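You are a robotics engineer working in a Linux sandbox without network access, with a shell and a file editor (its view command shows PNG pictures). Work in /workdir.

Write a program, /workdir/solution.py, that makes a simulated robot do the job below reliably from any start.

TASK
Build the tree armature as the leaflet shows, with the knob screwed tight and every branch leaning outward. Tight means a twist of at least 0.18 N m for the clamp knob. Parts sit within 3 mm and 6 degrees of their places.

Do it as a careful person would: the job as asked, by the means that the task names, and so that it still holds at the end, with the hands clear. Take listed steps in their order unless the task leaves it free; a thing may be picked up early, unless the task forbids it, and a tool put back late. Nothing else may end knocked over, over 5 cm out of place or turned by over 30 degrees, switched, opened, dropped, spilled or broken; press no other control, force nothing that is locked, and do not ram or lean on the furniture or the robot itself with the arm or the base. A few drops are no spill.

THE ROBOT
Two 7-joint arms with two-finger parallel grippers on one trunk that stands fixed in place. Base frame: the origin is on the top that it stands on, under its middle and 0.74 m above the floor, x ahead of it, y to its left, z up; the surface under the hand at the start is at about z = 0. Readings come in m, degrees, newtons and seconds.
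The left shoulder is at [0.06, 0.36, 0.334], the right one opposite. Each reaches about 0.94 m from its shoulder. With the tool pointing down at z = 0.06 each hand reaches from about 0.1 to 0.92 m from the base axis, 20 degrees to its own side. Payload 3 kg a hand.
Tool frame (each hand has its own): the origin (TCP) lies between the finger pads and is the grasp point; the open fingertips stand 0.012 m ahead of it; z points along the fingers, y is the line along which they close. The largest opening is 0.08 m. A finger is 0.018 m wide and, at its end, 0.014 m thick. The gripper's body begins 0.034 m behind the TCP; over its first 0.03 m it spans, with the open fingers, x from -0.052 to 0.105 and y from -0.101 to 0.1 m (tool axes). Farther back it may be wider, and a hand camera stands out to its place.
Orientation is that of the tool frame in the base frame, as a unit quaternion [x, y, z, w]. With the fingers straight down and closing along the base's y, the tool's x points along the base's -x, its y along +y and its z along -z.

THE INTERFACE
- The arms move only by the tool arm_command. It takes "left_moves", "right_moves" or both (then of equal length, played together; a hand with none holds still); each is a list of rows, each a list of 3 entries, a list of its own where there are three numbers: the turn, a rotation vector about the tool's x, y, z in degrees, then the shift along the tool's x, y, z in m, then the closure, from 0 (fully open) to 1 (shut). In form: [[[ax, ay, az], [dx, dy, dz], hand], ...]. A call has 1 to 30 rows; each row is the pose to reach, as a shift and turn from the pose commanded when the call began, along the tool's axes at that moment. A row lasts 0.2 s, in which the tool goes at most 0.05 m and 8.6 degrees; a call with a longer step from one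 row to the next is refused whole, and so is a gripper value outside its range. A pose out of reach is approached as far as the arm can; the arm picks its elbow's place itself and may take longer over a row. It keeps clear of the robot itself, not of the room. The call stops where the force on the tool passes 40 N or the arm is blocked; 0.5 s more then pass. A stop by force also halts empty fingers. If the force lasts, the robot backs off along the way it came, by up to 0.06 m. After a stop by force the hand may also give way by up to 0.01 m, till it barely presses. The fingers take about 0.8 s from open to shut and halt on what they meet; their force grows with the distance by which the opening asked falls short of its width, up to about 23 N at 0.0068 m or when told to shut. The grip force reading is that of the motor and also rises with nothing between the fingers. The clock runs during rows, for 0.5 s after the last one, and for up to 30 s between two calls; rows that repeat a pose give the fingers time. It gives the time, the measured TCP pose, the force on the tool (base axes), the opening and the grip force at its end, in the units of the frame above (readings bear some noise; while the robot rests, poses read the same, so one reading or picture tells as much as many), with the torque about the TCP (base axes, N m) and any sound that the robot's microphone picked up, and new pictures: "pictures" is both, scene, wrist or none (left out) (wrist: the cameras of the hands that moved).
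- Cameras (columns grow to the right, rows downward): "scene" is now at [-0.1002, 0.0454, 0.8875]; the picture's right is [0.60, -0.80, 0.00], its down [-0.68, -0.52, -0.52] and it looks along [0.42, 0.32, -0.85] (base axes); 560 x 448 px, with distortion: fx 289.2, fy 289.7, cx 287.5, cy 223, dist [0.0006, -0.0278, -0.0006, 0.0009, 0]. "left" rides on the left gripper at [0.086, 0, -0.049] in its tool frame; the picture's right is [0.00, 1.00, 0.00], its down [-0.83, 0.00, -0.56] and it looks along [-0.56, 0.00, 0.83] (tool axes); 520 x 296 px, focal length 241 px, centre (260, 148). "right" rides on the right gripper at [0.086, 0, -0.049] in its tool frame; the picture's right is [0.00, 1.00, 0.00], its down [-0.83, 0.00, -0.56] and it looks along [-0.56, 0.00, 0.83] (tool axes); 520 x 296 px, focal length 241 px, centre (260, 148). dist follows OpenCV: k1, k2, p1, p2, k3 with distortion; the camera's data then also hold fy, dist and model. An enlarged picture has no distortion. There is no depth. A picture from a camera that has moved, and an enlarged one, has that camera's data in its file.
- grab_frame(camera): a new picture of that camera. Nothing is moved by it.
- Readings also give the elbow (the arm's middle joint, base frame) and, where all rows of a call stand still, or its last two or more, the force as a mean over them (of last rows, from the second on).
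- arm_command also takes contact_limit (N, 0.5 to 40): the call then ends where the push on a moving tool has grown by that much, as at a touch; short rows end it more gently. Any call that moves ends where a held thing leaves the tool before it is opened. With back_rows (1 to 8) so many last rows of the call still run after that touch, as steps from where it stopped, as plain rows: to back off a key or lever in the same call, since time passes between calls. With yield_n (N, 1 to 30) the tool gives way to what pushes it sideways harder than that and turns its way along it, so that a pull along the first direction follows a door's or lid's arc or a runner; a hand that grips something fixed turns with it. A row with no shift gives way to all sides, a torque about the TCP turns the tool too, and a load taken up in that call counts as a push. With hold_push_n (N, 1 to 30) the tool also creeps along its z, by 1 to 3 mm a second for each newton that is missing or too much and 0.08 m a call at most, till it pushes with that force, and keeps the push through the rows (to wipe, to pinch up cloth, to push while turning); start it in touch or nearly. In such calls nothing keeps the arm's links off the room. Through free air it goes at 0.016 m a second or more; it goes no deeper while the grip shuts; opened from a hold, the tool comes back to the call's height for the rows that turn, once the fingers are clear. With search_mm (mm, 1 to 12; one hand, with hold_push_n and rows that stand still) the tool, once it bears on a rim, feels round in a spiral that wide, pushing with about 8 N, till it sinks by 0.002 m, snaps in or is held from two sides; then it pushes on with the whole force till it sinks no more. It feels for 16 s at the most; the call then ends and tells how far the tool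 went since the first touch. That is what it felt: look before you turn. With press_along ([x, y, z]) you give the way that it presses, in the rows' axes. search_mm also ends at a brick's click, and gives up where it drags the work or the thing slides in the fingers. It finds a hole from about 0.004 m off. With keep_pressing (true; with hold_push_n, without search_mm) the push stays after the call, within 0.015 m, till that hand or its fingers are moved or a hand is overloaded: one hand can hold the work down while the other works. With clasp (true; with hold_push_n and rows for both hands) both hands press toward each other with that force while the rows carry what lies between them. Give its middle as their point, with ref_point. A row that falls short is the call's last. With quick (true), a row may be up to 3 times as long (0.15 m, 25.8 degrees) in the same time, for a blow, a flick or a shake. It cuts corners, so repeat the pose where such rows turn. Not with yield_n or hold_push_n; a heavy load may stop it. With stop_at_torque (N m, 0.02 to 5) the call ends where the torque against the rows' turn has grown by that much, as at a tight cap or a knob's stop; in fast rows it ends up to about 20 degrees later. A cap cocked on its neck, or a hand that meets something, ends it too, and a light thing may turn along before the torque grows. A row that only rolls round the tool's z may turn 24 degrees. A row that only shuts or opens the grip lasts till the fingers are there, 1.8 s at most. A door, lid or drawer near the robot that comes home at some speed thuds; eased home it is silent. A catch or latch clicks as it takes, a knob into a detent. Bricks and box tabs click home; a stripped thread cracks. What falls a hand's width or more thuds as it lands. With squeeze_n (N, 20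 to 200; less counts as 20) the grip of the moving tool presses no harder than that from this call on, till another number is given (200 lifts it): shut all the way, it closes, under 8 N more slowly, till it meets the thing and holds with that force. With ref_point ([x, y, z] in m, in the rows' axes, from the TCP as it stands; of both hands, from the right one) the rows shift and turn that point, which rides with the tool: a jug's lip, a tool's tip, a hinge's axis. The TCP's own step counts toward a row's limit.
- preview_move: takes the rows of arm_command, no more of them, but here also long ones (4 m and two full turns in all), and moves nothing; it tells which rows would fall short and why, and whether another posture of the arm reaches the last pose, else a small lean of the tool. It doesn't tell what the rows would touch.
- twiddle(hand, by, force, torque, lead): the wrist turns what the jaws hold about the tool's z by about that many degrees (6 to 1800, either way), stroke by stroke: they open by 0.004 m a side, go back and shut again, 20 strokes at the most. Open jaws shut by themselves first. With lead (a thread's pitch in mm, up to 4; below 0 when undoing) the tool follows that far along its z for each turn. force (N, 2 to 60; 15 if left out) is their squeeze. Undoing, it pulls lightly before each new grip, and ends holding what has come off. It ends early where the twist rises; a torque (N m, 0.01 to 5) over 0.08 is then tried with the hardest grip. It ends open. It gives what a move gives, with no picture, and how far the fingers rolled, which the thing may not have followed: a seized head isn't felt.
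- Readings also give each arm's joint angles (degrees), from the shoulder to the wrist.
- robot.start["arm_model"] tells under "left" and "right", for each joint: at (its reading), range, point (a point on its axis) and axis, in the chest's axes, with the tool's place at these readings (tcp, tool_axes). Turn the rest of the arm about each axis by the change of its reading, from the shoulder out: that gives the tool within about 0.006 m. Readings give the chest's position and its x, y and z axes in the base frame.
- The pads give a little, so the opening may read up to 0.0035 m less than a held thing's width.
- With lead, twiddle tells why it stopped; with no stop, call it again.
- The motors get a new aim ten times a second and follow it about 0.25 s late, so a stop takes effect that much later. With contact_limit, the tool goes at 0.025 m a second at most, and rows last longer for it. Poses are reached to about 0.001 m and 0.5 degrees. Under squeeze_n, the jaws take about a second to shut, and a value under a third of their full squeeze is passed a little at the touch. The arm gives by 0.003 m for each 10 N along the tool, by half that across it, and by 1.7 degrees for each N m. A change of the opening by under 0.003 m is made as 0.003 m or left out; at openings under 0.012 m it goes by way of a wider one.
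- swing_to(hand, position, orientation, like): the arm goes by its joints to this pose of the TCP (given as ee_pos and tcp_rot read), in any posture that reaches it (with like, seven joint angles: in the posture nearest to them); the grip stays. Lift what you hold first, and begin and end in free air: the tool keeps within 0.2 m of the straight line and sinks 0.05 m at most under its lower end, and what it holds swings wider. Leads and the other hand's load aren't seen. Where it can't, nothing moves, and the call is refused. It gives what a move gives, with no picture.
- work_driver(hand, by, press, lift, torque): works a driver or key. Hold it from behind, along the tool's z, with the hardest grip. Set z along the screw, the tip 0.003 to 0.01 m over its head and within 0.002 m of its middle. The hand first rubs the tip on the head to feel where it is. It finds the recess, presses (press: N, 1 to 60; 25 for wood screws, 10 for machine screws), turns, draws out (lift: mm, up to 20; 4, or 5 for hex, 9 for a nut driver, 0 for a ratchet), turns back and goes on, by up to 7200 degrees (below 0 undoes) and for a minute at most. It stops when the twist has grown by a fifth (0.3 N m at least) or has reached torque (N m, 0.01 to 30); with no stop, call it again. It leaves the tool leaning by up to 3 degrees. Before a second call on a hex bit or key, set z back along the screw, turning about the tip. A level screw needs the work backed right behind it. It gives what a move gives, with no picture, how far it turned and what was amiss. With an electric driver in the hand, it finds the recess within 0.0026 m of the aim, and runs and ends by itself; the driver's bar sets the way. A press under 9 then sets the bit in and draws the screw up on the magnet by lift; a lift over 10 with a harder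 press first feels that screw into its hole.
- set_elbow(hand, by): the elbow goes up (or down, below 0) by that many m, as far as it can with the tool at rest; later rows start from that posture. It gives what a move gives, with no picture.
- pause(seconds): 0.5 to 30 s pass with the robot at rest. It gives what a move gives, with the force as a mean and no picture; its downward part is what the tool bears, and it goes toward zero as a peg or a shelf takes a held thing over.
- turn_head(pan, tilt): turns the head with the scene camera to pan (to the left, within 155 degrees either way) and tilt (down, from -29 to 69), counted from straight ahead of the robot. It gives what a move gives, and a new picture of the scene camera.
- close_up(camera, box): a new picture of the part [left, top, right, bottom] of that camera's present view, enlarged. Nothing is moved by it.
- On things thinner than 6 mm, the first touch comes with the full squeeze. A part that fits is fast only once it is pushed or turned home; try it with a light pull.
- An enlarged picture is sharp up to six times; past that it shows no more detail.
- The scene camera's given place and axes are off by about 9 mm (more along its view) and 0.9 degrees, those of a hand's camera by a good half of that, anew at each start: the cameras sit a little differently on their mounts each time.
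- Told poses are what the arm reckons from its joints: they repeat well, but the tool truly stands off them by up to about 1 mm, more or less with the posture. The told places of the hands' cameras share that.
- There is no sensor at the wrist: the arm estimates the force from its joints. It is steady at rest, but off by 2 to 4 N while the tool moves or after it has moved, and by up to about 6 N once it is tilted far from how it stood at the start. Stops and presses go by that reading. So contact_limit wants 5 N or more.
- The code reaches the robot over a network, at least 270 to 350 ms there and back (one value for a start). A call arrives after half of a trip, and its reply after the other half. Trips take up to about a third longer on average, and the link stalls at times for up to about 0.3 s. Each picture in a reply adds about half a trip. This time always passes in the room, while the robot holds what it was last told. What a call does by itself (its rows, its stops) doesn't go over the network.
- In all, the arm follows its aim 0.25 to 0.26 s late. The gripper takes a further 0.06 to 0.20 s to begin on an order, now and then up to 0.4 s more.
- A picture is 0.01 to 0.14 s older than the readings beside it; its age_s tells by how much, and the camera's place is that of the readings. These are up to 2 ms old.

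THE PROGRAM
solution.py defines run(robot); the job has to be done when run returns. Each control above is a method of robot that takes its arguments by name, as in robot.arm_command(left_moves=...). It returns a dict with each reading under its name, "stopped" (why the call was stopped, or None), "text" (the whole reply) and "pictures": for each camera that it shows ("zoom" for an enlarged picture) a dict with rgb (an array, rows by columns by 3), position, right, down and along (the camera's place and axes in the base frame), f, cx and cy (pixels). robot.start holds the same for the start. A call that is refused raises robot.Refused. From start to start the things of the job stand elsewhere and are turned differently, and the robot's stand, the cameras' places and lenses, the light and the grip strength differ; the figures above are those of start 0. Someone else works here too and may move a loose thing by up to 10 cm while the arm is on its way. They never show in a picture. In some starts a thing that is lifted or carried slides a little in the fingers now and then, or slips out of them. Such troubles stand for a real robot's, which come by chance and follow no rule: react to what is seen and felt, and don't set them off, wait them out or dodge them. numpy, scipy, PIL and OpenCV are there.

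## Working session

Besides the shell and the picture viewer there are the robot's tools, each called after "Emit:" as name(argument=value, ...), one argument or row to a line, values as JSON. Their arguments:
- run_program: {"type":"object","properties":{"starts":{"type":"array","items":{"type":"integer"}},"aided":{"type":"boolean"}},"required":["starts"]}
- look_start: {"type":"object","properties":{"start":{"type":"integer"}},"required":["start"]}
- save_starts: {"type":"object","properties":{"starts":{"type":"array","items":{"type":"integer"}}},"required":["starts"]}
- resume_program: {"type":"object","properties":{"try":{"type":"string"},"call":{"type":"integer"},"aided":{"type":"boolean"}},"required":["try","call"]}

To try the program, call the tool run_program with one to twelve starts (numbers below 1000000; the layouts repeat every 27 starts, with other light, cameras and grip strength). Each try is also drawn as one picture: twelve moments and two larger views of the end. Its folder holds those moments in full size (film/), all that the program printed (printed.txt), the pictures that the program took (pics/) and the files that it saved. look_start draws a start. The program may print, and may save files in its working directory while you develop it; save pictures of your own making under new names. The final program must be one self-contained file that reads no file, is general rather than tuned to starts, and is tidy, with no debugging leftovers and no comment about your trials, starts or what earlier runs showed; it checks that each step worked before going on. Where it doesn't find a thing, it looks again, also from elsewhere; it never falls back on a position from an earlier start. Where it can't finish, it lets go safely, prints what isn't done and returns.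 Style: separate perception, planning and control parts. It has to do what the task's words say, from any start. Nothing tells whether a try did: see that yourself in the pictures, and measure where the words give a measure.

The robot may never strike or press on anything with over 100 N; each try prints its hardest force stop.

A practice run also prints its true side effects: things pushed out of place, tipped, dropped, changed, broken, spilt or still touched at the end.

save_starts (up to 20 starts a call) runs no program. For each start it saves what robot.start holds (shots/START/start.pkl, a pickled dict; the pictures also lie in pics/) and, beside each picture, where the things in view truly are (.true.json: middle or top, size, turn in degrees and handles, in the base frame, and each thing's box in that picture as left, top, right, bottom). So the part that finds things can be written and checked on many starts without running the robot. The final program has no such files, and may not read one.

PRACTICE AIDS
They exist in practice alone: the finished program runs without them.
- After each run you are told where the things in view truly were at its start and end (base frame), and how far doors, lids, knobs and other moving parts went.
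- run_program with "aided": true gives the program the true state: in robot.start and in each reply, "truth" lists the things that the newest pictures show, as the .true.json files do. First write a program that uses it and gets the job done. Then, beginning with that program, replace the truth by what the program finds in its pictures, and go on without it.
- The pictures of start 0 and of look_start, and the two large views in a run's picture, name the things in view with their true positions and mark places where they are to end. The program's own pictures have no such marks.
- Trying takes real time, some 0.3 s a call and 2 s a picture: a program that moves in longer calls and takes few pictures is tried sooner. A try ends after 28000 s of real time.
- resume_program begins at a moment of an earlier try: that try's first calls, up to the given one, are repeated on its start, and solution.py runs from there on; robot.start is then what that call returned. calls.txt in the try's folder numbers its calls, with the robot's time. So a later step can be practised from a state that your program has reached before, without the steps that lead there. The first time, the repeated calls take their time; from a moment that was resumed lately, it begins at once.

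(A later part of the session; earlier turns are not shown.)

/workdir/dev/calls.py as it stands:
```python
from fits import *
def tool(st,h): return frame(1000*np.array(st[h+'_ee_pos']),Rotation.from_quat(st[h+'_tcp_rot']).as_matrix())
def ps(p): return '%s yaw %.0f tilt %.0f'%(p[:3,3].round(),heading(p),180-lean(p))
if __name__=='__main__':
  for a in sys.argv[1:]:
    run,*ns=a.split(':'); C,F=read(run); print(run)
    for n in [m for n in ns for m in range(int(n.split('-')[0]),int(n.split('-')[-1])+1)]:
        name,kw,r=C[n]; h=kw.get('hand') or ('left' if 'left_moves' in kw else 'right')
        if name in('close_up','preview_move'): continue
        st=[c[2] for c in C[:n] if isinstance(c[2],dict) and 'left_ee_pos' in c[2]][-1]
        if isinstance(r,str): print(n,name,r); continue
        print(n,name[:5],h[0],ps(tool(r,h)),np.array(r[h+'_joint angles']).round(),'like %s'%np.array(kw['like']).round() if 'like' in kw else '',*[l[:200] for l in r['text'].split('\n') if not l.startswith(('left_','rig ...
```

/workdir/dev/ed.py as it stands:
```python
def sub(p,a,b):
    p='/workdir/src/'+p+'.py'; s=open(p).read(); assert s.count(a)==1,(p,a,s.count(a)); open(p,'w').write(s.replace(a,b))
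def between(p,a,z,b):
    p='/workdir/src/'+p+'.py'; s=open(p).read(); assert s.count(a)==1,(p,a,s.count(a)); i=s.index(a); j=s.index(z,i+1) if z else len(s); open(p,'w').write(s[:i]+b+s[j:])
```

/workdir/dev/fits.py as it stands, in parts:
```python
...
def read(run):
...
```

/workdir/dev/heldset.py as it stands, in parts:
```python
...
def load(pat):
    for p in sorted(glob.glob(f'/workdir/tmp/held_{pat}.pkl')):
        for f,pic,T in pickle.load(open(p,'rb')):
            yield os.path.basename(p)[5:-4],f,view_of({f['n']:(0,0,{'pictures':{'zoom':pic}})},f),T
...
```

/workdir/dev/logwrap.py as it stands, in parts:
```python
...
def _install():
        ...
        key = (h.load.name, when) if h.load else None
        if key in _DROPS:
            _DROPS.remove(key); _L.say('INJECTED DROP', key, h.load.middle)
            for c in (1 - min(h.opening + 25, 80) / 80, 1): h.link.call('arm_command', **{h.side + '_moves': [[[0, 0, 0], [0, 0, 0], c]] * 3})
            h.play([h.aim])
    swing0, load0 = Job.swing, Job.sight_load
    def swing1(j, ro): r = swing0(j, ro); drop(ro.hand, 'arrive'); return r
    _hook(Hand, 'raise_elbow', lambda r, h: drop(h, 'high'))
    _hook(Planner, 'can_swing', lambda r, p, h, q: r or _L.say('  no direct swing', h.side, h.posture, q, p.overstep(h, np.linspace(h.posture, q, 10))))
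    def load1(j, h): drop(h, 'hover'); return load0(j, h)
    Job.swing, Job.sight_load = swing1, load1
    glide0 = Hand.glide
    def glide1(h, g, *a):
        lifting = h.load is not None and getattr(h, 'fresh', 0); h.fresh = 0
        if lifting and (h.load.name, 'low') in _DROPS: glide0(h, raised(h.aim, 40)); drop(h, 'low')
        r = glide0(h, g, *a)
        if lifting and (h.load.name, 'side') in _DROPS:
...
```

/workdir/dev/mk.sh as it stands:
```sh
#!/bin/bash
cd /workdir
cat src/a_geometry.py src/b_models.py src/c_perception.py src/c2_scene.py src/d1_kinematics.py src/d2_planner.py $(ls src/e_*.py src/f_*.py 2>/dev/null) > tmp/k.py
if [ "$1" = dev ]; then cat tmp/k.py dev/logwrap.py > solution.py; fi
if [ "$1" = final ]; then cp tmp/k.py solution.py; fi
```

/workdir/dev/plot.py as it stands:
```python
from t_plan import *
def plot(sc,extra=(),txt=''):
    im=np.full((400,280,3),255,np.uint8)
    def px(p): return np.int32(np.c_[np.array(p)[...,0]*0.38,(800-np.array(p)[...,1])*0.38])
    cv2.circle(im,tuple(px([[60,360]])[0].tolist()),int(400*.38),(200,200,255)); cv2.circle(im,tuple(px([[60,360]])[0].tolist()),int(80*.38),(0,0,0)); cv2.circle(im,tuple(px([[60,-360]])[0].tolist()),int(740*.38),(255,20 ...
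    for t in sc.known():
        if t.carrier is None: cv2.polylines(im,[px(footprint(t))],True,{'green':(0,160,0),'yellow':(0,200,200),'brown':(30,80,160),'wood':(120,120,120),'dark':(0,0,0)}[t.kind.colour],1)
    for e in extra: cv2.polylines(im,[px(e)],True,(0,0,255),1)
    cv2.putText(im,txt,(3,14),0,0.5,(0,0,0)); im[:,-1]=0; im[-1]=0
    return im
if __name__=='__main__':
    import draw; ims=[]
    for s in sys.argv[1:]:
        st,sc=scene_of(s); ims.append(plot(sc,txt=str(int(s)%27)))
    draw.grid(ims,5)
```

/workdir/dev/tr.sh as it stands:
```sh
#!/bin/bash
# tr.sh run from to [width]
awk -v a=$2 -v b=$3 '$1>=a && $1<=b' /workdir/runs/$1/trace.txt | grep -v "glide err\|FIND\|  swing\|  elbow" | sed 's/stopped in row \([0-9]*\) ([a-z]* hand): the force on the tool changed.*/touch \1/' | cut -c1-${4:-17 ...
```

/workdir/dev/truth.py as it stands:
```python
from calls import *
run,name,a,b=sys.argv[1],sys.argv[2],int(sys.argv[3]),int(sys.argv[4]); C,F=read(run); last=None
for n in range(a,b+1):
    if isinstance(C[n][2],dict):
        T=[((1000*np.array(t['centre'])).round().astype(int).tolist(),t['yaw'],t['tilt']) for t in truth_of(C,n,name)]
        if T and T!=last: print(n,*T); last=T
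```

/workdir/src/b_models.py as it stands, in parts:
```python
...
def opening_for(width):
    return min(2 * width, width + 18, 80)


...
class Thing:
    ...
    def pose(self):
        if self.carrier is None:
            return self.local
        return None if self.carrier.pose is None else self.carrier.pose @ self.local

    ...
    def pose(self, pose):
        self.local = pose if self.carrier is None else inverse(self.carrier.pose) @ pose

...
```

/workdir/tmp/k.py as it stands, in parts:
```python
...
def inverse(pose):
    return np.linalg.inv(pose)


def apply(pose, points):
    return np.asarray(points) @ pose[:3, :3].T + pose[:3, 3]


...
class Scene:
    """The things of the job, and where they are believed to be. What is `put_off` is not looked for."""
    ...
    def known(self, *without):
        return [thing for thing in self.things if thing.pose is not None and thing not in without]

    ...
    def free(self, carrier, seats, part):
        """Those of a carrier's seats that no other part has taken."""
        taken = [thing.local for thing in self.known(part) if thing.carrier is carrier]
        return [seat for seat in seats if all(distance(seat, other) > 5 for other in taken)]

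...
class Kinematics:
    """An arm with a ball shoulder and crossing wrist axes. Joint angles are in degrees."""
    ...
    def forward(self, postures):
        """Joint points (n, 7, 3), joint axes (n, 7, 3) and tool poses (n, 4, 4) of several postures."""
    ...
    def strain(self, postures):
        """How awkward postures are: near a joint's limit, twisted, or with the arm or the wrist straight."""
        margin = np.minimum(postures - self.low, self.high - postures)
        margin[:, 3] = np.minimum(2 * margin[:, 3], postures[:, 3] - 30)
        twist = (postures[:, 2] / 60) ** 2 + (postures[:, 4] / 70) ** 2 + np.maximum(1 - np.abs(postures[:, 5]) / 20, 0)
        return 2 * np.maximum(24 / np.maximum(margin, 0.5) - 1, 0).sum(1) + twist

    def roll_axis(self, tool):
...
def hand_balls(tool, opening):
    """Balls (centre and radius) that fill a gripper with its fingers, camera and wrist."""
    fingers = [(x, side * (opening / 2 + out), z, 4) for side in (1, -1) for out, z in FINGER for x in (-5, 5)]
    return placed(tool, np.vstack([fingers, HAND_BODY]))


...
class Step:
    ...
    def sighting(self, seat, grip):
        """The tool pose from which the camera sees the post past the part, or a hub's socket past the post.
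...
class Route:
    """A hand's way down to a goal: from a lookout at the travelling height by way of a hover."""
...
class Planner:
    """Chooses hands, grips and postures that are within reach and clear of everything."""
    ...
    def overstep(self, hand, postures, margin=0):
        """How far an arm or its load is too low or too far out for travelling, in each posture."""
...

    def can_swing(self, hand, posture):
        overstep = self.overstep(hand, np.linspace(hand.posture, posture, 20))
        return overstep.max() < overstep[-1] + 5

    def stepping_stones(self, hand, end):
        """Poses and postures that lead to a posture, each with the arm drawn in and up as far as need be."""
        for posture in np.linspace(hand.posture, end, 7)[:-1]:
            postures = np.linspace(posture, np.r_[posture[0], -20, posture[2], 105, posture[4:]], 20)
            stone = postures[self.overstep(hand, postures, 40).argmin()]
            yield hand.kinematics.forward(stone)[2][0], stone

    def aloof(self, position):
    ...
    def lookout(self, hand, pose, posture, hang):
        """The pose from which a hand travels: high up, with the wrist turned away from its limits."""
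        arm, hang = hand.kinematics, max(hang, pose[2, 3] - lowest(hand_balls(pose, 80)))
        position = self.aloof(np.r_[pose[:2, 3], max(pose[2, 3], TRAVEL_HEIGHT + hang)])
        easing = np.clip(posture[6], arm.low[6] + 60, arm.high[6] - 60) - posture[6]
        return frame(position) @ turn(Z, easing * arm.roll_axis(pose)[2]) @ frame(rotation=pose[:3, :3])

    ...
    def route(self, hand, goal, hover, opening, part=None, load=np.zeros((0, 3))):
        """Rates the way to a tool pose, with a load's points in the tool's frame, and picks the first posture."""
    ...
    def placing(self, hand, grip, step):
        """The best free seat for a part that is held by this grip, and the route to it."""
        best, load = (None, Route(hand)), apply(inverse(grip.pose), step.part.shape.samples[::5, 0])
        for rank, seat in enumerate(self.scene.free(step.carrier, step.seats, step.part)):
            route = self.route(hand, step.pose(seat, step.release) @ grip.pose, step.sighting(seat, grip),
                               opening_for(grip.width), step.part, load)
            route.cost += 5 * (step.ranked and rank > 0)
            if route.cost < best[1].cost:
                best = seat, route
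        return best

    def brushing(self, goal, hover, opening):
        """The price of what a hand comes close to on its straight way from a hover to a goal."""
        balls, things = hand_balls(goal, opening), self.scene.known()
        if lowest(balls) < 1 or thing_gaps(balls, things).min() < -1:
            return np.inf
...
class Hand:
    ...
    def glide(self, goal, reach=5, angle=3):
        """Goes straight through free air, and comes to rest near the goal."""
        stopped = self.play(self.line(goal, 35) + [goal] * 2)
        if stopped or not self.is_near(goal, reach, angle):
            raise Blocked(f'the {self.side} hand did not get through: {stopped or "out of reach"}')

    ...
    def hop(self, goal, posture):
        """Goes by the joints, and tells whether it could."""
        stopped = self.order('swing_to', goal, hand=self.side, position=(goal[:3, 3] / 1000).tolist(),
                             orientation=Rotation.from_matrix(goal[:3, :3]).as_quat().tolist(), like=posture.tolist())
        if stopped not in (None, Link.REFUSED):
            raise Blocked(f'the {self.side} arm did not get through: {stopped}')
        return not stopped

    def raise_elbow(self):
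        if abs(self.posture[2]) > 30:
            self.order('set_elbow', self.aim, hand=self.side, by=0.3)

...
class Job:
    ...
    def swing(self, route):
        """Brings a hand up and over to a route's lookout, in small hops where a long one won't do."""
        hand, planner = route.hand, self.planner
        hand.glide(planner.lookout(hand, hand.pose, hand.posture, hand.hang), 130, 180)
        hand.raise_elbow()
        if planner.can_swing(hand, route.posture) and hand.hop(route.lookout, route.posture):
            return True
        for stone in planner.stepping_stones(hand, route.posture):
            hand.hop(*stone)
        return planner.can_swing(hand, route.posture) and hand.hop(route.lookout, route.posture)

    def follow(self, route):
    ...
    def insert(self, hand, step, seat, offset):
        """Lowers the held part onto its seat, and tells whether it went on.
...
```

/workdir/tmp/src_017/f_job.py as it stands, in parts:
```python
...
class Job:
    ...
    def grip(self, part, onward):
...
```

```bash
cd /workdir/dev; cat > t_stones_set.py <<'E'
from calls import *
import re
out=[]
for run in sorted(glob.glob('/workdir/runs/02[2-4]_start*')):
    t=open(run+'/trace.txt').read(); ms=re.findall(r'(\d+) \d+s   no direct swing (\w+) \[(.*?)\] \[(.*?)\]',t)
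    if not ms: continue
    C,F=read(os.path.basename(run)); st={k:v for k,v in C[0][2].items() if k!='pictures'}
    poses=[f for f in F if f['n']>0][0]['poses']; sc=Scene()
    depth=max(apply(p,t.shape.corners)[:,0].max() for t,p in zip(sc.things,poses) if p is not None)+15
    for n,side,a,b in ms:
        n=int(n); load=None
        if C[n][2][side+'_gripper_force']>12:
            fs=[f for f in F if f['n']>0 and f['n']<n][-1]; m=[i for i in range(fs['n'],n) if C[i][0]=='arm_command' and side+'_moves' in C[i][1] and C[i][1][side+'_moves'][-1][2]==1]
            if m: load=(fs['thing'],inverse(tool(C[m[0]][2],side))@fs['result'])
        out.append(dict(run=os.path.basename(run),n=n,side=side,a=np.array(a.split(),float),b=np.array(b.split(),float),st=st,depth=depth,load=load))
pickle.dump(out,open('/workdir/tmp/stones.pkl','wb')); print(len(out))
E
python t_stones_set.py; cat > t_stones.py <<'E'
from calls import *
D=pickle.load(open('/workdir/tmp/stones.pkl','rb'))
class H: pass
def mk(o):
    h=H(); h.kinematics=Kinematics(o['st'],o['side']); h.posture=o['a']; h.load=None
    if o['load']: h.load=Scene().things[o['load'][0]]; h.load.local=o['load'][1]
    p=Planner.__new__(Planner); p.depth=o['depth']; return h,p
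if __name__=='__main__':
  R=[]
  for o in D:
    h,p=mk(o); S=[o['a']]+[s for _,s in p.stepping_stones(h,o['b'])]+[o['b']]
    ov=[p.overstep(h,np.linspace(a,b,8)).max() for a,b in zip(S,S[1:])]; R.append((max(ov),o,ov))
  print(np.percentile([r[0] for r in R],[50,75,90,95]))
  for m,o,ov in sorted(R,key=lambda r:-r[0])[:25]:
    h,p=mk(o); print(o['run'],o['n'],o['side'][0],h.load and h.load.name,round(o['depth']),np.round(ov),o['a'].round(),o['b'].round())
E
python t_stones.py
```

```text
47
[0.  0.  6.4 8.5]
024_start137 399 l long branch 743 [ 0.  0.  0.  0.  0. 15. 40.] [-23.  11.  -1. 104.  -7.  77. -22.] [-94.  75. 102. 147.  26.  31. -71.]
022_start85 790 l long branch 729 [ 0.  0.  0.  0.  0.  0. 34.] [  6. -13.  10. 133. -11. 101. -12.] [ -86.   71.  106.  140.   -2.   74. -149.]
024_start137 407 l long branch 743 [9. 2. 0. 0. 0. 0. 0.] [-70.  -9.  70. 113.  21.  38. -60.] [  51.    6.   10.  122.  -37.  138. -179.]
022_start85 798 l long branch 729 [0. 0. 0. 0. 0. 0. 7.] [ -69.   -8.   88.  110.   -4.   78. -126.] [ -86.   71.  106.  140.   -2.   74. -149.]
022_start85 796 l long branch 729 [0. 0. 0. 0. 0. 0. 7.] [ -69.   -6.   89.  110.   -6.   78. -124.] [ -86.   71.  106.  140.   -2.   74. -149.]
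022_start90 105 l post 737 [0. 0. 0. 0. 0. 0. 6.] [  -4.  -40.   -5.  157.  -10.   50. -159.] [-35. -30.   1. 148.  -2.  78. -11.]
022_start85 806 l long branch 729 [0. 0. 0. 0. 0. 0. 3.] [ -81.  -10.  100.  110.   -0.   75. -147.] [ -86.   71.  106.  140.   -2.   74. -149.]
022_start85 804 l long branch 729 [0. 0. 0. 0. 0. 0. 3.] [ -81.  -10.  100.  110.   -0.   75. -147.] [ -86.   71.  106.  140.   -2.   74. -149.]
022_start85 812 l long branch 729 [0. 0. 0. 0. 0. 0. 2.] [ -82.   -9.  101.  110.   -0.   74. -150.] [ -86.   71.  106.  140.   -2.   74. -149.]
022_start85 814 l long branch 729 [0. 0. 0. 0. 0. 0. 2.] [ -82.   -9.  101.  110.    0.   74. -149.] [ -86.   71.  106.  140.   -2.   74. -149.]
022_start85 820 l long branch 729 [0. 0. 0. 0. 0. 0. 2.] [ -82.  -10.  101.  110.    1.   74. -151.] [ -86.   71.  106.  140.   -2.   74. -149.]
022_start82 531 l long branch 739 [0. 0. 0. 0. 0. 0. 0.] [ 54.   6.   5. 112. -16. 104. -19.] [ -39.   -2.   28.  115.   24.  115. -191.]
022_start82 740 l None 739 [0. 0. 0. 0. 0. 0. 0.] [ -97.    7.   68.  123.   51.  119. -138.] [ 10. -30.  -0. 148.   2.  77.   9.]
022_start82 803 l long branch 739 [0. 0. 0. 0. 0. 0. 0.] [ 50. -37.  10. 162. -51.  40. -87.] [   1.   -2.  -29.  130.   57.  120. -137.]
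022_start82 823 l None 739 [0. 0. 0. 0. 0. 0. 0.] [  -6.    2.  -26.  125.   57.  124. -139.] [-14.  -4. -18. 122.  -6.  79. -13.]
022_start82 882 r long branch 739 [0. 0. 0. 0. 0. 0. 0.] [ 90.  -2. -25. 125. -36.  59. -77.] [  28.   21.   15.   94.   56.   87. -145.]
022_start83 124 l post 749 [0. 0. 0. 0. 0. 0. 0.] [-27. -39.  -3. 156.  16.  68.  70.] [ -20.   39.   87.  101.  -45.  154. -185.]
022_start83 414 l long branch 749 [0. 0. 0. 0. 0. 0. 0.] [-45.  -3.   7. 126.  12. 113.  11.] [ 28. -19.   2. 133.   3.  66. -57.]
022_start83 1113 l long branch 749 [0. 0. 0. 0. 0. 0. 0.] [-52.  -6.  -1. 125.   4.  95.  11.] [ -90.    3.   70.  133.   70.  122. -135.]
022_start83 1134 l None 749 [0. 0. 0. 0. 0. 0. 0.] [ -86.    7.   63.  131.   67.  121. -134.] [-41. -26.  -2. 144.  -1.  62. -43.]
022_start84 236 r None 717 [0. 0. 0. 0. 0. 0. 0.] [106. -45. -29. 160. -10.  55. -47.] [ 66. -22. -11. 152.  50.  85.  47.]
022_start84 277 l None 717 [0. 0. 0. 0. 0. 0. 0.] [-40. -26.  -4. 144.  -2.  62. -42.] [ 58. -17.  -0. 147.  56.  84.  47.]
022_start84 292 l None 717 [0. 0. 0. 0. 0. 0. 0.] [ 56. -20.   2. 150.  59.  80.  49.] [-41. -26.  -2. 144.  -1.  62. -43.]
022_start85 373 l long branch 729 [0. 0. 0. 0. 0. 0. 0.] [ 15. -16.   5. 136. -18.  97. -27.] [ 43. -24.  -7. 141.  12.  51. -51.]
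022_start85 673 l None 729 [0. 0. 0. 0. 0. 0. 0.] [-54. -26.  -3. 146.  13.  67.  57.] [-38. -25.   3. 152. -53.  71. -67.]
```

```bash
cd /workdir/dev; python - <<'E'
from ed import *
sub('d2_planner','''    def can_swing(self, hand, posture):
        overstep = self.overstep(hand, np.linspace(hand.posture, posture, 20))
        return overstep.max() < overstep[-1] + 5

    def stepping_stones(self, hand, end):
        """Poses and postures that lead to a posture, each with the arm drawn in and up as far as need be."""
        for posture in np.linspace(hand.posture, end, 7)[:-1]:
            postures = np.linspace(posture, np.r_[posture[0], -20, posture[2], 105, posture[4:]], 20)
            stone = postures[self.overstep(hand, postures, 40).argmin()]
            yield hand.kinematics.forward(stone)[2][0], stone
''','''    def can_swing(self, hand, *postures):
        """Whether an arm stays up and in on its way from each of these postures to the next."""
        overstep = self.overstep(hand, np.vstack([np.linspace(a, b, 20) for a, b in zip(postures, postures[1:])]))
        return overstep.max() < overstep[-1] + 5

    def stepping_stones(self, hand, end):
        """Postures that lead to another, each with the arm drawn in and up as far as need be; none if unsafe."""
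        stones = []
        for posture in np.linspace(hand.posture, end, 7)[:-1]:
            postures = np.linspace(posture, np.r_[posture[0], -20, posture[2], 105, posture[4:]], 20)
            stones.append(postures[self.overstep(hand, postures, 40).argmin()])
        return stones if self.can_swing(hand, *stones, end) else []
''')
sub('f_job','''        hand, planner = route.hand, self.planner
        hand.glide(planner.lookout(hand, hand.pose, hand.posture, hand.hang), 130, 180)
        hand.raise_elbow()
        if planner.can_swing(hand, route.posture) and hand.hop(route.lookout, route.posture):
            return True
        for stone in planner.stepping_stones(hand, route.posture):
            hand.hop(*stone)
        return planner.can_swing(hand, route.posture) and hand.hop(route.lookout, route.posture)
''','''        def hop(pose, posture):
            return planner.can_swing(hand, hand.posture, posture) and hand.hop(pose, posture)

        hand, planner = route.hand, self.planner
        hand.glide(planner.lookout(hand, hand.pose, hand.posture, hand.hang), 130, 180)
        hand.raise_elbow()
        if hop(route.lookout, route.posture):
            return True
        for stone in planner.stepping_stones(hand, route.posture):
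            hand.hop(hand.kinematics.forward(stone)[2][0], stone)
        return hop(route.lookout, route.posture)
''')
sub('d1_kinematics','''        twist = (postures[:, 2] / 60) ** 2 + (postures[:, 4] / 70) ** 2 + np.maximum(1 - np.abs(postures[:, 5]) / 20, 0)
        return 2 * np.maximum(24 / np.maximum(margin, 0.5) - 1, 0).sum(1) + twist
''','''        twist = (postures[:, 2] / 60) ** 2 + (postures[:, 2] / 80) ** 8 + (postures[:, 4] / 70) ** 2
        straight = np.maximum(1 - np.abs(postures[:, 5]) / 20, 0)
        return 2 * np.maximum(24 / np.maximum(margin, 0.5) - 1, 0).sum(1) + twist + straight
''')
E
sed -i "s/lambda r, p, h, q: r or _L.say('  no direct swing', h.side, h.posture, q, p.overstep(h, np.linspace(h.posture, q, 10)))/lambda r, p, h, *q: r or _L.say('  no direct swing' if len(q) == 2 else '  NO STONES', h.side, h.posture, q[-1], p.overstep(h, np.linspace(h.posture, q[-1], 10)))/" logwrap.py; grep -c "NO STONES" logwrap.py; ./mk.sh; python - <<'E'
import sys; sys.path.insert(0,'/workdir/dev')
from t_stones import *
for o in D:
    h,p=mk(o)
    if not p.stepping_stones(h,o['b']): print(o['run'],o['n'],o['b'].round())
E
for r in 147 141 139 138 137 142 148; do echo == $r; grep -E "INJECT|TROUBLE|RECOVER|MADE|SET DOWN|INSERT.*False|NOWAY" ../runs/024_start$r/trace.txt | cut -c1-130; done
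```

```text
1
022_start85 790 [ -86.   71.  106.  140.   -2.   74. -149.]
022_start85 796 [ -86.   71.  106.  140.   -2.   74. -149.]
022_start85 798 [ -86.   71.  106.  140.   -2.   74. -149.]
024_start137 399 [-94.  75. 102. 147.  26.  31. -71.]
== 147
60 140s SET DOWN small ring [160. 700.   8.]
77 184s SET DOWN four-way hub [260. 720.  10.]
103 250s TROUBLE order the post has slipped out of the left hand
119 275s RECOVER post 3 [481.4 275.5  13.4] lean 94 ['0.90/548 [481. 275.  13.]', '0.90/551 [482. 275.  12.]', '0.90/562 [481. 276
144 384s SET DOWN post False
144 384s MADE ROOM post
163 414s RECOVER post 3 [363.7 341.9  11.2] lean 93 ['0.90/534 [364. 342.  11.]', '0.88/534 [364. 342.  11.]', '0.88/534 [364. 342
188 524s SET DOWN post False
188 524s MADE ROOM post
207 554s RECOVER post 3 [357.5 338.3  11.2] lean 95 ['0.89/562 [359. 339.  13.]', '0.89/562 [359. 339.  13.]', '0.88/513 [357. 338
225 652s TROUBLE order the post has slipped out of the right hand
246 687s RECOVER post 3 [327.5 324.1  14. ] lean 95 ['0.93/552 [327. 324.  14.]', '0.93/552 [327. 324.  14.]', '0.93/552 [327. 324
284 796s INJECTED DROP ('large ring', 'side') [185.5 185.5  81.6]
287 801s TROUBLE order the large ring has slipped out of the right hand
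308 834s RECOVER large ring 3 [185.5 185.    8. ] lean 0 ['0.96/450 [185. 185.   8.]', '0.95/450 [185. 185.   8.]', '0.95/450 [185
562 1505s TROUBLE order the long branch has slipped out of the left hand
579 1532s RECOVER long branch 3 [425.7 682.8  54.3] lean 4 ['0.95/362 [426. 683.  54.]', '0.95/362 [426. 683.  54.]', '0.95/362 [4
599 1602s INSERT long branch False ((0, 0),) tilt 15 [-1.5 -1.4 50.   0.   0.1 -0.2]
621 1636s TROUBLE order the long branch has slipped out of the left hand
638 1663s RECOVER long branch 3 [487.4 657.6  16.1] lean 71 ['0.85/203 [724. 660.  28.]', '0.85/435 [487. 658.  16.]', '0.85/285 [
661 1743s MADE ROOM long branch
702 1814s INJECTED DROP ('short branch', 'lift') [427.  605.2 122.4]
705 1819s TROUBLE order the short branch has slipped out of the left hand
722 1846s RECOVER short branch 3 [427.1 605.5  42.6] lean 4 ['0.91/236 [427. 605.  43.]', '0.90/236 [427. 606.  43.]', '0.89/230 [
== 141
56 102s TROUBLE take the grip missed the four-way hub
73 132s RECOVER four-way hub 3 [364.4 103.3   8.8] lean 0 ['0.85/1487 [364. 103.   9.]', '0.85/1489 [364. 103.   9.]', '0.85/1488 
83 177s TROUBLE order the four-way hub has slipped out of the right hand
100 206s RECOVER four-way hub 3 [363.8 102.4  10. ] lean 0 ['0.85/1538 [364. 102.  10.]', '0.85/1538 [364. 102.  11.]', '0.85/1538
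112 262s TROUBLE order the four-way hub has slipped out of the right hand
128 286s RECOVER four-way hub 3 [425.6  67.4  10.3] lean 1 ['0.87/1552 [426.  67.  10.]', '0.87/1507 [426.  67.  10.]', '0.87/1507
161 363s INJECTED DROP ('post', 'hover') [405.7 239.  151.7]
164 368s TROUBLE order the post has slipped out of the left hand
181 391s RECOVER post 3 [295.2 277.3  20.8] lean 104 ['0.90/553 [295. 277.  21.]', '0.90/541 [295. 277.  21.]', '0.90/541 [295. 27
253 567s TROUBLE order the medium ring has slipped out of the left hand
269 591s RECOVER medium ring 3 [331.3  43.    7.1] lean 1 ['0.95/449 [331.  43.   7.]', '0.95/450 [331.  43.   7.]', '0.95/449 [33
444 1107s INJECTED DROP ('long branch', 'side') [475.4 670.7 115.3]
447 1111s TROUBLE order the long branch has slipped out of the left hand
464 1138s RECOVER long branch 3 [501.4 663.9  16.5] lean 69 ['0.83/423 [500. 663.  13.]', '0.83/423 [500. 663.  13.]', '0.83/423 [
483 1210s INSERT long branch False ((0, 0),) tilt 46 [ 2.7 -0.6 44.5 -0.1  0.   0.1]
494 1222s MADE ROOM long branch
== 139
54 110s TROUBLE order the four-way hub has slipped out of the left hand
70 132s RECOVER four-way hub 3 [400.7  76.3   9.2] lean 1 ['0.85/1494 [401.  76.   9.]', '0.85/1496 [401.  76.   9.]', '0.84/1496 
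85 202s TROUBLE order the four-way hub has slipped out of the left hand
102 229s RECOVER four-way hub 3 [279.2 619.2  11.1] lean 0 ['0.84/1497 [279. 619.  11.]', '0.84/1497 [279. 619.  11.]', '0.84/1497
257 557s INJECTED DROP ('spacer', 'high') [378.  390.7 320.3]
260 562s TROUBLE order the spacer has slipped out of the left hand
276 587s RECOVER spacer 3 [311.4 481.6  14.9] lean 94 ['0.84/417 [311. 482.  15.]', '0.83/417 [311. 482.  15.]', '0.83/417 [311. 4
303 663s INSERT spacer False ((0, 0),) tilt 90 [-0.  -0.2 99.7 -0.1  0.   0.3]
311 673s INSERT spacer False ((0, 0),) tilt 90 [-1.  -0.1 99.5 -0.2  0.   0.1]
319 683s INSERT spacer False ((0, 1.7),) tilt 90 [-1.1  1.5 99.7  0.1  0.6 -0.2]
327 693s INSERT spacer False ((0, -1.7),) tilt 90 [-1.  -1.6 99.8 -0.2  0.8  0.2]
335 703s INSERT spacer False ((1.7, 0),) tilt 90 [  0.6  -0.  100.4  -0.2   0.7   0.2]
343 713s INSERT spacer False ((-1.7, 0),) tilt 86 [ 0.1  0.1 99.9 -0.2  0.2 -0.1]
351 723s INSERT spacer False (array([2.2, 2.2]),) tilt 88 [ 3.   2.2 99.9 -0.1  0.8  0. ]
359 733s INSERT spacer False (array([-2.2,  2.2]),) tilt 86 [-0.8  0.9 99.8 -0.1  0.6 -0.1]
367 742s INSERT spacer False (array([-2.2, -2.2]),) tilt 87 [ -3.2  -2.5 100.6   0.2   1.4  -0. ]
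375 752s INSERT spacer False (array([ 2.2, -2.2]),) tilt 87 [  2.5  -3.1 100.7  -0.2  -0.   -0.1]
383 762s INSERT spacer False ((0, 3.5),) tilt 88 [ 0.1  3.7 99.6  0.3  0.5  0. ]
391 772s INSERT spacer False ((0, -3.5),) tilt 86 [ 1.1 -3.1 99.6  0.2  1.3  0.2]
394 784s TROUBLE order the spacer has slipped out of the left hand
410 808s RECOVER spacer 3 [193.9 603.5  11.8] lean 90 ['0.88/417 [194. 603.  12.]', '0.88/417 [194. 604.  12.]', '0.88/417 [194. 6
509 1194s INJECTED DROP ('long branch', 'side') [478.1 673.4 105.9]
512 1199s TROUBLE order the long branch has slipped out of the left hand
529 1225s RECOVER long branch 3 [499.6 667.6  14.8] lean 72 ['0.81/423 [500. 668.  14.]', '0.80/423 [500. 668.  15.]', '0.80/423 [
== 138
60 112s SET DOWN four-way hub [400.   0.  10.]
139 276s TROUBLE reach the fingers did not get round the medium ring
144 284s NOWAY left inf [117.5 -20.  320. ]
161 309s RECOVER medium ring 3 [191.2 -79.1   6.5] lean 1 ['0.91/448 [191. -79.   6.]', '0.91/448 [191. -79.   6.]', '0.91/448 [19
273 536s INJECTED DROP ('two-way hub', 'side') [500.8  14.4  89.2]
276 541s TROUBLE order the two-way hub has slipped out of the right hand
293 569s RECOVER two-way hub 3 [506.    9.2  10. ] lean 0 ['0.82/807 [506.   9.  10.]', '0.82/807 [506.   9.  10.]', '0.82/807 [50
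467 1055s INJECTED DROP ('short branch', 'side') [392.4 544.8 132.2]
470 1060s TROUBLE order the short branch has slipped out of the left hand
487 1085s RECOVER short branch 3 [481.2 511.9   4.5] lean 90 ['0.90/317 [481. 512.   4.]', '0.90/317 [481. 512.   4.]', '0.89/317 
504 1154s SET DOWN short branch False
504 1154s MADE ROOM short branch
519 1178s RECOVER short branch 3 [247.5 641.    4.4] lean 89 ['0.83/331 [247. 641.   4.]', '0.82/331 [248. 641.   4.]', '0.82/331 
536 1261s SET DOWN short branch [240.  640.    4.5]
536 1261s MADE ROOM short branch
== 137
64 123s SET DOWN four-way hub [400.   0.  10.]
97 195s INJECTED DROP ('post', 'hover') [414.8 186.3 151.8]
100 200s TROUBLE order the post has slipped out of the left hand
117 226s RECOVER post 3 [438.9  73.8  22.2] lean 104 ['0.91/541 [439.  74.  22.]', '0.91/546 [439.  74.  22.]', '0.89/551 [438.  7
368 900s INJECTED DROP ('long branch', 'side') [487.4 623.9 141.6]
371 905s TROUBLE order the long branch has slipped out of the left hand
388 932s RECOVER long branch 3 [530.4 612.1  16.9] lean 102 ['0.82/412 [530. 612.  17.]', '0.82/430 [530. 612.  17.]', '0.82/430 [
405 994s TROUBLE hop the left arm did not get through: stopped (left hand): the force on the tool passed its limit at 63 N (the re
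== 142
64 120s SET DOWN four-way hub [440.  40.  10.]
114 235s INJECTED DROP ('large ring', 'lift') [180.8  50.5  88.6]
117 240s TROUBLE order the large ring has slipped out of the left hand
119 243s NOWAY left inf [131.4  47.8 320. ]
135 264s RECOVER large ring 3 [181.4  51.1   7.1] lean 1 ['0.96/448 [181.  51.   7.]', '0.96/447 [181.  51.   7.]', '0.95/449 [181
232 488s INSERT four-way hub False ((0, 0),) tilt 1 [ 0.9  0.1 94.4 -0.  -0.2  0. ]
343 846s INJECTED DROP ('long branch', 'side') [467.7 620.8 149.7]
346 850s TROUBLE order the long branch has slipped out of the left hand
363 878s RECOVER long branch 3 [503.1 625.7  15.6] lean 78 ['0.90/435 [503. 626.  16.]', '0.90/435 [503. 626.  16.]', '0.90/435 [5
380 955s SET DOWN long branch False
380 955s MADE ROOM long branch
396 979s RECOVER long branch 3 [315.  482.6   1.8] lean 88 ['0.94/428 [315. 482.   1.]', '0.93/428 [315. 482.   1.]', '0.93/447 [3
== 148
229 427s TROUBLE take the grip missed the two-way hub
246 454s RECOVER two-way hub 3 [460.5 -73.7  10.1] lean 2 ['0.80/813 [461. -74.  10.]', '0.79/796 [461. -74.  10.]', '0.79/795 [46
279 540s INJECTED DROP ('knob', 'lift') [180.4 445.9  89.9]
282 545s TROUBLE order the knob has slipped out of the left hand
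300 573s RECOVER knob 3 [180.1 445.7  10. ] lean 0 ['0.97/243 [180. 446.  10.]', '0.97/243 [180. 446.  10.]', '0.97/243 [180. 446.
360 876s INJECTED DROP ('long branch', 'side') [433.  658.1 111.8]
363 880s TROUBLE order the long branch has slipped out of the left hand
380 906s RECOVER long branch 3 [455.7 655.7  17. ] lean 72 ['0.84/423 [456. 656.  17.]', '0.82/423 [456. 656.  17.]', '0.81/423 [4
424 1018s INSERT long branch False ((0, 0),) tilt 16 [-0.6  1.7 51.5 -0.2 -0.   0.1]
```

```bash
cd /workdir/dev; ./tr.sh 024_start139 276 322 190; python truth.py 024_start139 spacer 270 320; ./tr.sh 024_start139 391 440 190;  python fits.py 024_start139:284/spacer 024_start139:300/spacer 024_start139:299/post 024_start139:308/spacer
```

```text
276 587s RECOVER spacer 3 [311.4 481.6  14.9] lean 94 ['0.84/417 [311. 482.  15.]', '0.83/417 [311. 482.  15.]', '0.83/417 [311. 482.  13.]', '0.82/417 [311. 482.  13.]'] 21s
282 620s   fit  spacer 0.96/119 [-0.6  0.   0.2  0.1  0.  -0. ] at [301.6 494.2  11.4] 
282 620s   verified spacer True [310.6 482.2  11.4] lean 90
284 634s   feel err [-0.1 -0.1 -0.1  0.1  0.2  0. ] at [313.6 478.1  13.5] F [-0.2  1.6  0.8] w 37.0 
284 634s REACH spacer left tilt 0 yaw 127 cost 9.6 [-140.6  -26.5  138.7  161.1   94.5   17.1 -146.7]
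285 636s   grip True at [313.5 478.2  13.5] F [0.  1.5 1.5] w 24.1 23.0
288 643s   no direct swing left [-43.7 -43.5  17.6 158.   13.1  64.8 -89.4] [  -1.8   37.6   69.4   99.5  -44.6  160.4 -187. ] [ 0.   0.8 18.2 23.8 27.1 18.3  7.6  3.8  0.   0. ]
299 655s   fit  post 0.71/19 [ 0.1  0.  -0.  -0.  -0.2  0.2] at [382.8 135.   24.4] 
300 655s   fit held spacer 0.89/96 [-0.2 -0.2 -1.   0.1 -0.4  0.2] at [384.1 134.  227.5] 
302 662s   feel err [-63.1   0.1  -0.9   0.2   0.2  -0.2] at [384.  132.6 210.3] F [-1.5 -0.1  2.1] w 24.1 touch 9
303 663s INSERT spacer False ((0, 0),) tilt 90 [-0.  -0.2 99.7 -0.1  0.   0.3]
307 665s   fit  post 0.89/19 [0.  0.1 1.9 2.  0.2 0.2] at [383.1 134.3  26.4] 
308 665s   fit held spacer 0.94/96 [-0.1  0.  -0.   0.1 -0.5 -0.1] at [384.5 136.1 227.2] 
310 672s   feel err [-62.2  -0.5  -0.9  -0.1   0.4   0. ] at [384.2 133.5 209.7] F [-0.4  0.1  3.7] w 24.1 touch 10
311 673s INSERT spacer False ((0, 0),) tilt 90 [-1.  -0.1 99.5 -0.2  0.   0.1]
315 675s   fit  post 0.74/19 [-0.1 -0.   0.1  0.  -0.1 -0.1] at [383.  135.   24.8] 
316 675s   fit held spacer 0.98/96 [ 0.   0.  -0.1  0.1 -0.3 -0. ] at [383.4 136.2 227.8] 
318 682s   feel err [-62.    0.7  -0.7   0.2   0.4   0.1] at [384.9 134.2 209.5] F [ 0.3 -1.3  3.9] w 24.1 touch 10
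319 683s INSERT spacer False ((0, 1.7),) tilt 90 [-1.1  1.5 99.7  0.1  0.6 -0.2]
270 ([311, 483, 12], 126.0, 90)
285 ([311, 482, 12], 162.0, 90)
286 ([311, 482, 92], 131.0, 91)
287 ([347, 499, 319], 131.0, 91)
288 ([347, 499, 318], 133.0, 91)
289 ([362, 502, 335], 46.0, 90)
290 ([411, 431, 351], 162.0, 95)
291 ([422, 358, 365], 148.0, 89)
292 ([403, 297, 376], 135.0, 73)
293 ([384, 246, 383], 123.0, 49)
294 ([376, 189, 410], 111.0, 27)
295 ([384, 134, 407], 100.0, 0)
297 ([384, 134, 243], 100.0, 0)
301 ([384, 135, 243], 100.0, 0)
302 ([384, 134, 206], 100.0, 1)
303 ([384, 135, 242], 101.0, 0)
305 ([385, 136, 242], 101.0, 0)
309 ([384, 136, 243], 101.0, 1)
310 ([384, 134, 205], 101.0, 1)
311 ([383, 136, 242], 101.0, 1)
313 ([384, 136, 243], 101.0, 1)
317 ([385, 136, 243], 101.0, 1)
318 ([385, 135, 205], 101.0, 2)
319 ([385, 136, 243], 101.0, 1)
391 772s INSERT spacer False ((0, -3.5),) tilt 86 [ 1.1 -3.1 99.6  0.2  1.3  0.2]
394 784s STOPPED swing_to stopped (left hand): the held thing left the tool; the commanded pose is now the measured one
394 784s SOUND heard: thud
394 784s TROUBLE order the spacer has slipped out of the left hand
410 808s RECOVER spacer 3 [193.9 603.5  11.8] lean 90 ['0.88/417 [194. 603.  12.]', '0.88/417 [194. 604.  12.]', '0.88/417 [194. 603.  12.]', '0.87/417 [194. 604.  12.]'] 20s
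416 840s   fit  spacer 0.92/119 [ 0.5 -0.1  0.1 -0.1 -0.  -0. ] at [179.  604.1  11.5] 
416 840s   verified spacer True [194.  603.2  11.5] lean 90
418 853s   feel err [-0.  -0.2  0.3 -0.1 -0.1 -0.1] at [198.8 602.7  16.2] F [-2.  -2.2  2.2] w 37.0 
418 853s REACH spacer left tilt 42 yaw 177 cost 0.6 [-52.   20.5   4.3 153.2 -47.7  47.2  -5.4]
419 855s   grip True at [198.7 602.6  16.3] F [-1.8 -2.2  2.2] w 24.1 23.0
426 866s   fit  post 0.82/52 [-0.   0.2 -0.2 -2.9 -0.8  0.5] at [382.8 134.8  24.9] 
427 866s   fit held spacer 0.92/98 [-0.  -0.4 -0.3  0.  -0.2 -0.4] at [380.8 145.5 227.4] 
429 874s   feel err [ 0.5 -0.1 -0.   0.   0.2 -0. ] at [388.9 136.7 147.1] F [-0.8 -1.4  2.2] w 24.1 
429 874s INSERT spacer True ((0, 0),) tilt 48 [-0.4 -0.1 -0.4 -0.   0.2 -0. ]
434 880s   fit  post 0.86/136 [ 0.3  0.  -0.2 -0.1  0.7 -0.9] at [382.8 134.8  24.8] 
434 880s   fit  spacer 0.88/79 [ 0.1 -0.  -0.5 -0.1 -0.7 -0. ] at [382.6 135.1 116.3] 
434 880s MOUNTED spacer wall 2229
440 891s   fit  two-way hub 0.91/231 [-0.2  0.3 -0.8  0.   0.  -0.5] at [491.6 -47.3  -0.8] 
```

View /workdir/tmp/m.png

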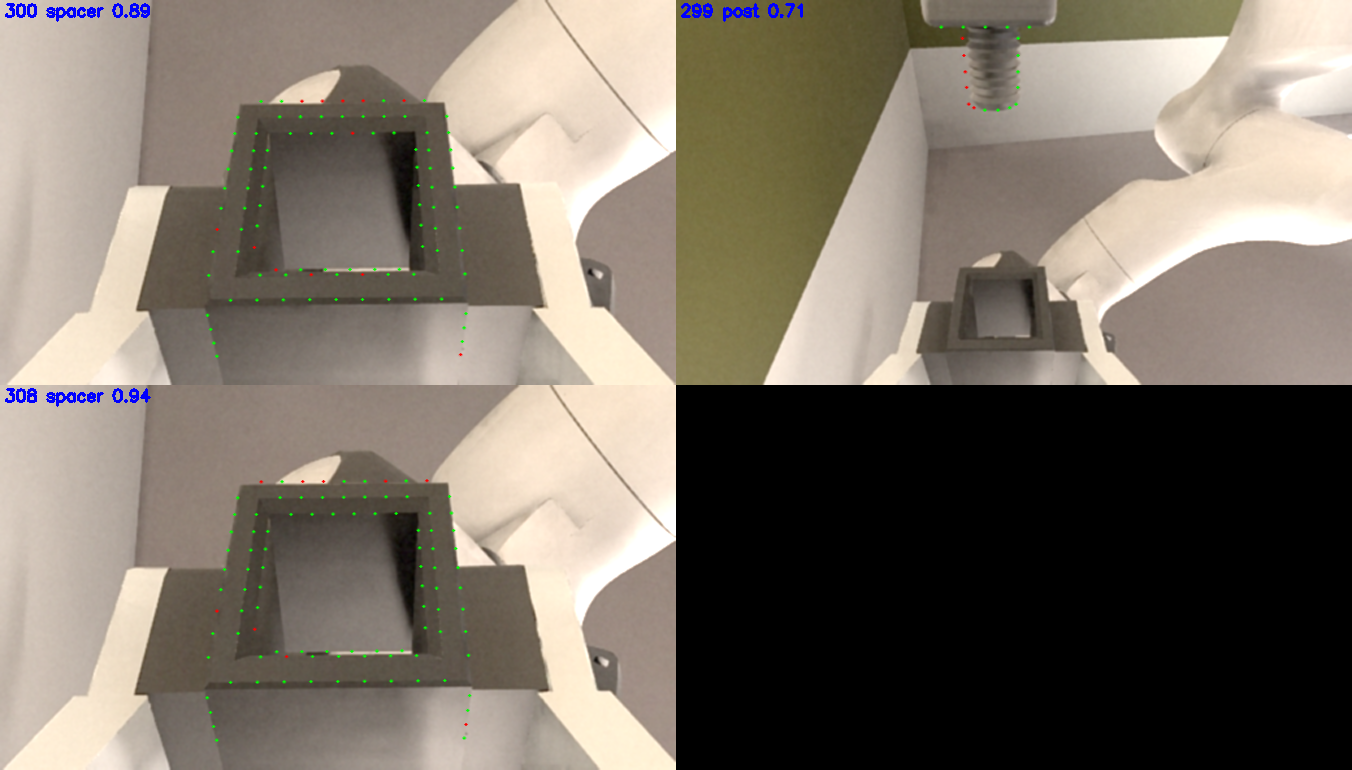

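```bash
cd /workdir/dev; python - <<'E'
from ed import *
sub('d2_planner','''        best, load = (None, Route(hand)), apply(inverse(grip.pose), step.part.shape.samples[::5, 0])
        for rank, seat in enumerate(self.scene.free(step.carrier, step.seats, step.part)):
            route = self.route(hand, step.pose(seat, step.release) @ grip.pose, step.sighting(seat, grip),
                               opening_for(grip.width), step.part, load)
            route.cost += 5 * (step.ranked and rank > 0)
            if route.cost < best[1].cost:
                best = seat, route
        return best

    def brushing(self, goal, hover, opening):
        """The price of what a hand comes close to on its straight way from a hover to a goal."""
        balls, things = hand_balls(goal, opening), self.scene.known()
''','''        part, opening = step.part, opening_for(grip.width)
        best, load = (None, Route(hand)), apply(inverse(grip.pose), part.shape.samples[::5, 0])
        for rank, seat in enumerate(self.scene.free(step.carrier, step.seats, part)):
            goal, above = (step.pose(seat, height) @ grip.pose for height in (step.release, step.hover))
            route = self.route(hand, goal, step.sighting(seat, grip), opening, part, load)
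            route.cost += 5 * (step.ranked and rank > 0)
            if route.cost < best[1].cost:
                route.cost += self.brushing(goal, above, opening, part)
            if route.cost < best[1].cost:
                best = seat, route
        return best

    def brushing(self, goal, hover, opening, *without):
        """The price of what a hand comes close to on its straight way from a hover to a goal."""
        balls, things = hand_balls(goal, opening), self.scene.known(*without)
''')
E
./mk.sh; (timeout 570 python t_mock.py 27 28 29 30 31 32 33 > /tmp/m1.txt 2>&1 &) ; timeout 570 python t_mock.py 34 35 36 37 38 39 > /tmp/m2.txt 2>&1; sleep 45; cat /tmp/m1.txt /tmp/m2.txt
```

```text
0 [371.9 128.8]  fou:l15/0.1>0.1 boa:l30/0.0 pos:l15/0.1>0.1 lar:r15/1.0>0.2 med:r30/1.0>0.3 sma:r15/1.8>0.2 fou:l0/0.3>0.1 spa:l42/0.3>0.4 two:r0/1.6>0.0 kno:l15/0.1>0.0 kno:l0/0.0 lon:l18b/2.3>0.1 lon:l3b/2.8>1.8 lon:l18b/2.1>0.1 lon:l3b/0.0>1.4 sho:l3b/2.0>1.2 sho:l18b/0.6>0.1 43s swivel 21
1 [410.8 255. ]  boa:r0/0.4 pos:l0/0.0>0.1 lar:l30/0.4>0.6 med:r30/0.6>0.7 sma:r0/0.1>0.1 fou:r0/0.0>0.1 spa:l42/0.4>0.2 two:l0/0.1>0.0 kno:l52/5.8>0.0 kno:r0/0.0 lon:l3b/3.3>0.0 lon:l18b/2.0>0.2 lon:l3b/2.8>0.0 lon:l12b/0.6>1.1 sho:l3b/2.0>0.3 sho:l18b/0.0>0.1 41s swivel 21
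7 [402.5 193.4]  fou:r0/0.0>0.4 boa:r0/0.4 pos:l0/0.1>0.0 lar:l30/0.2>0.4 med:r0/0.2>0.1 sma:r15/0.2>0.1 fou:l0/0.2>0.1 spa:l42/0.1>0.3 two:l0/0.0>0.0 kno:l30/1.0>0.2 kno:l0/0.0 lon:l18b/2.6>0.2 lon:l12b/1.2>2.0 lon:l3b/2.7>0.0 lon:l3b/0.1>2.2 sho:l3b/2.1>0.9 sho:l18b/0.1>0.1 50s swivel 44
Traceback (most recent call last):
  File "/workdir/dev/t_mock.py", line 21, in <module>
    t0=time.time(); st,sc=scene_of(s); st['pictures']=pickle.load(open('/workdir/shots/3/start.pkl','rb'))['pictures']
                          ~~~~~~~~^^^
  File "/workdir/dev/t_plan.py", line 20, in scene_of
    L=load(f'012_start{s}'); cams,V=views_of(L); sc.calibrate(V)
  File "/workdir/dev/logs.py", line 3, in load
    if not run.startswith('/'): run=sorted(glob.glob(f'/workdir/runs/{run}*'))[0] if not glob.glob(f'/workdir/runs/{run}') else f'/workdir/runs/{run}'
                                    ~~~~~~~~~~~~~~~~~~~~~~~~~~~~~~~~~~~~~~~~~~^^^
IndexError: list index out of range
```

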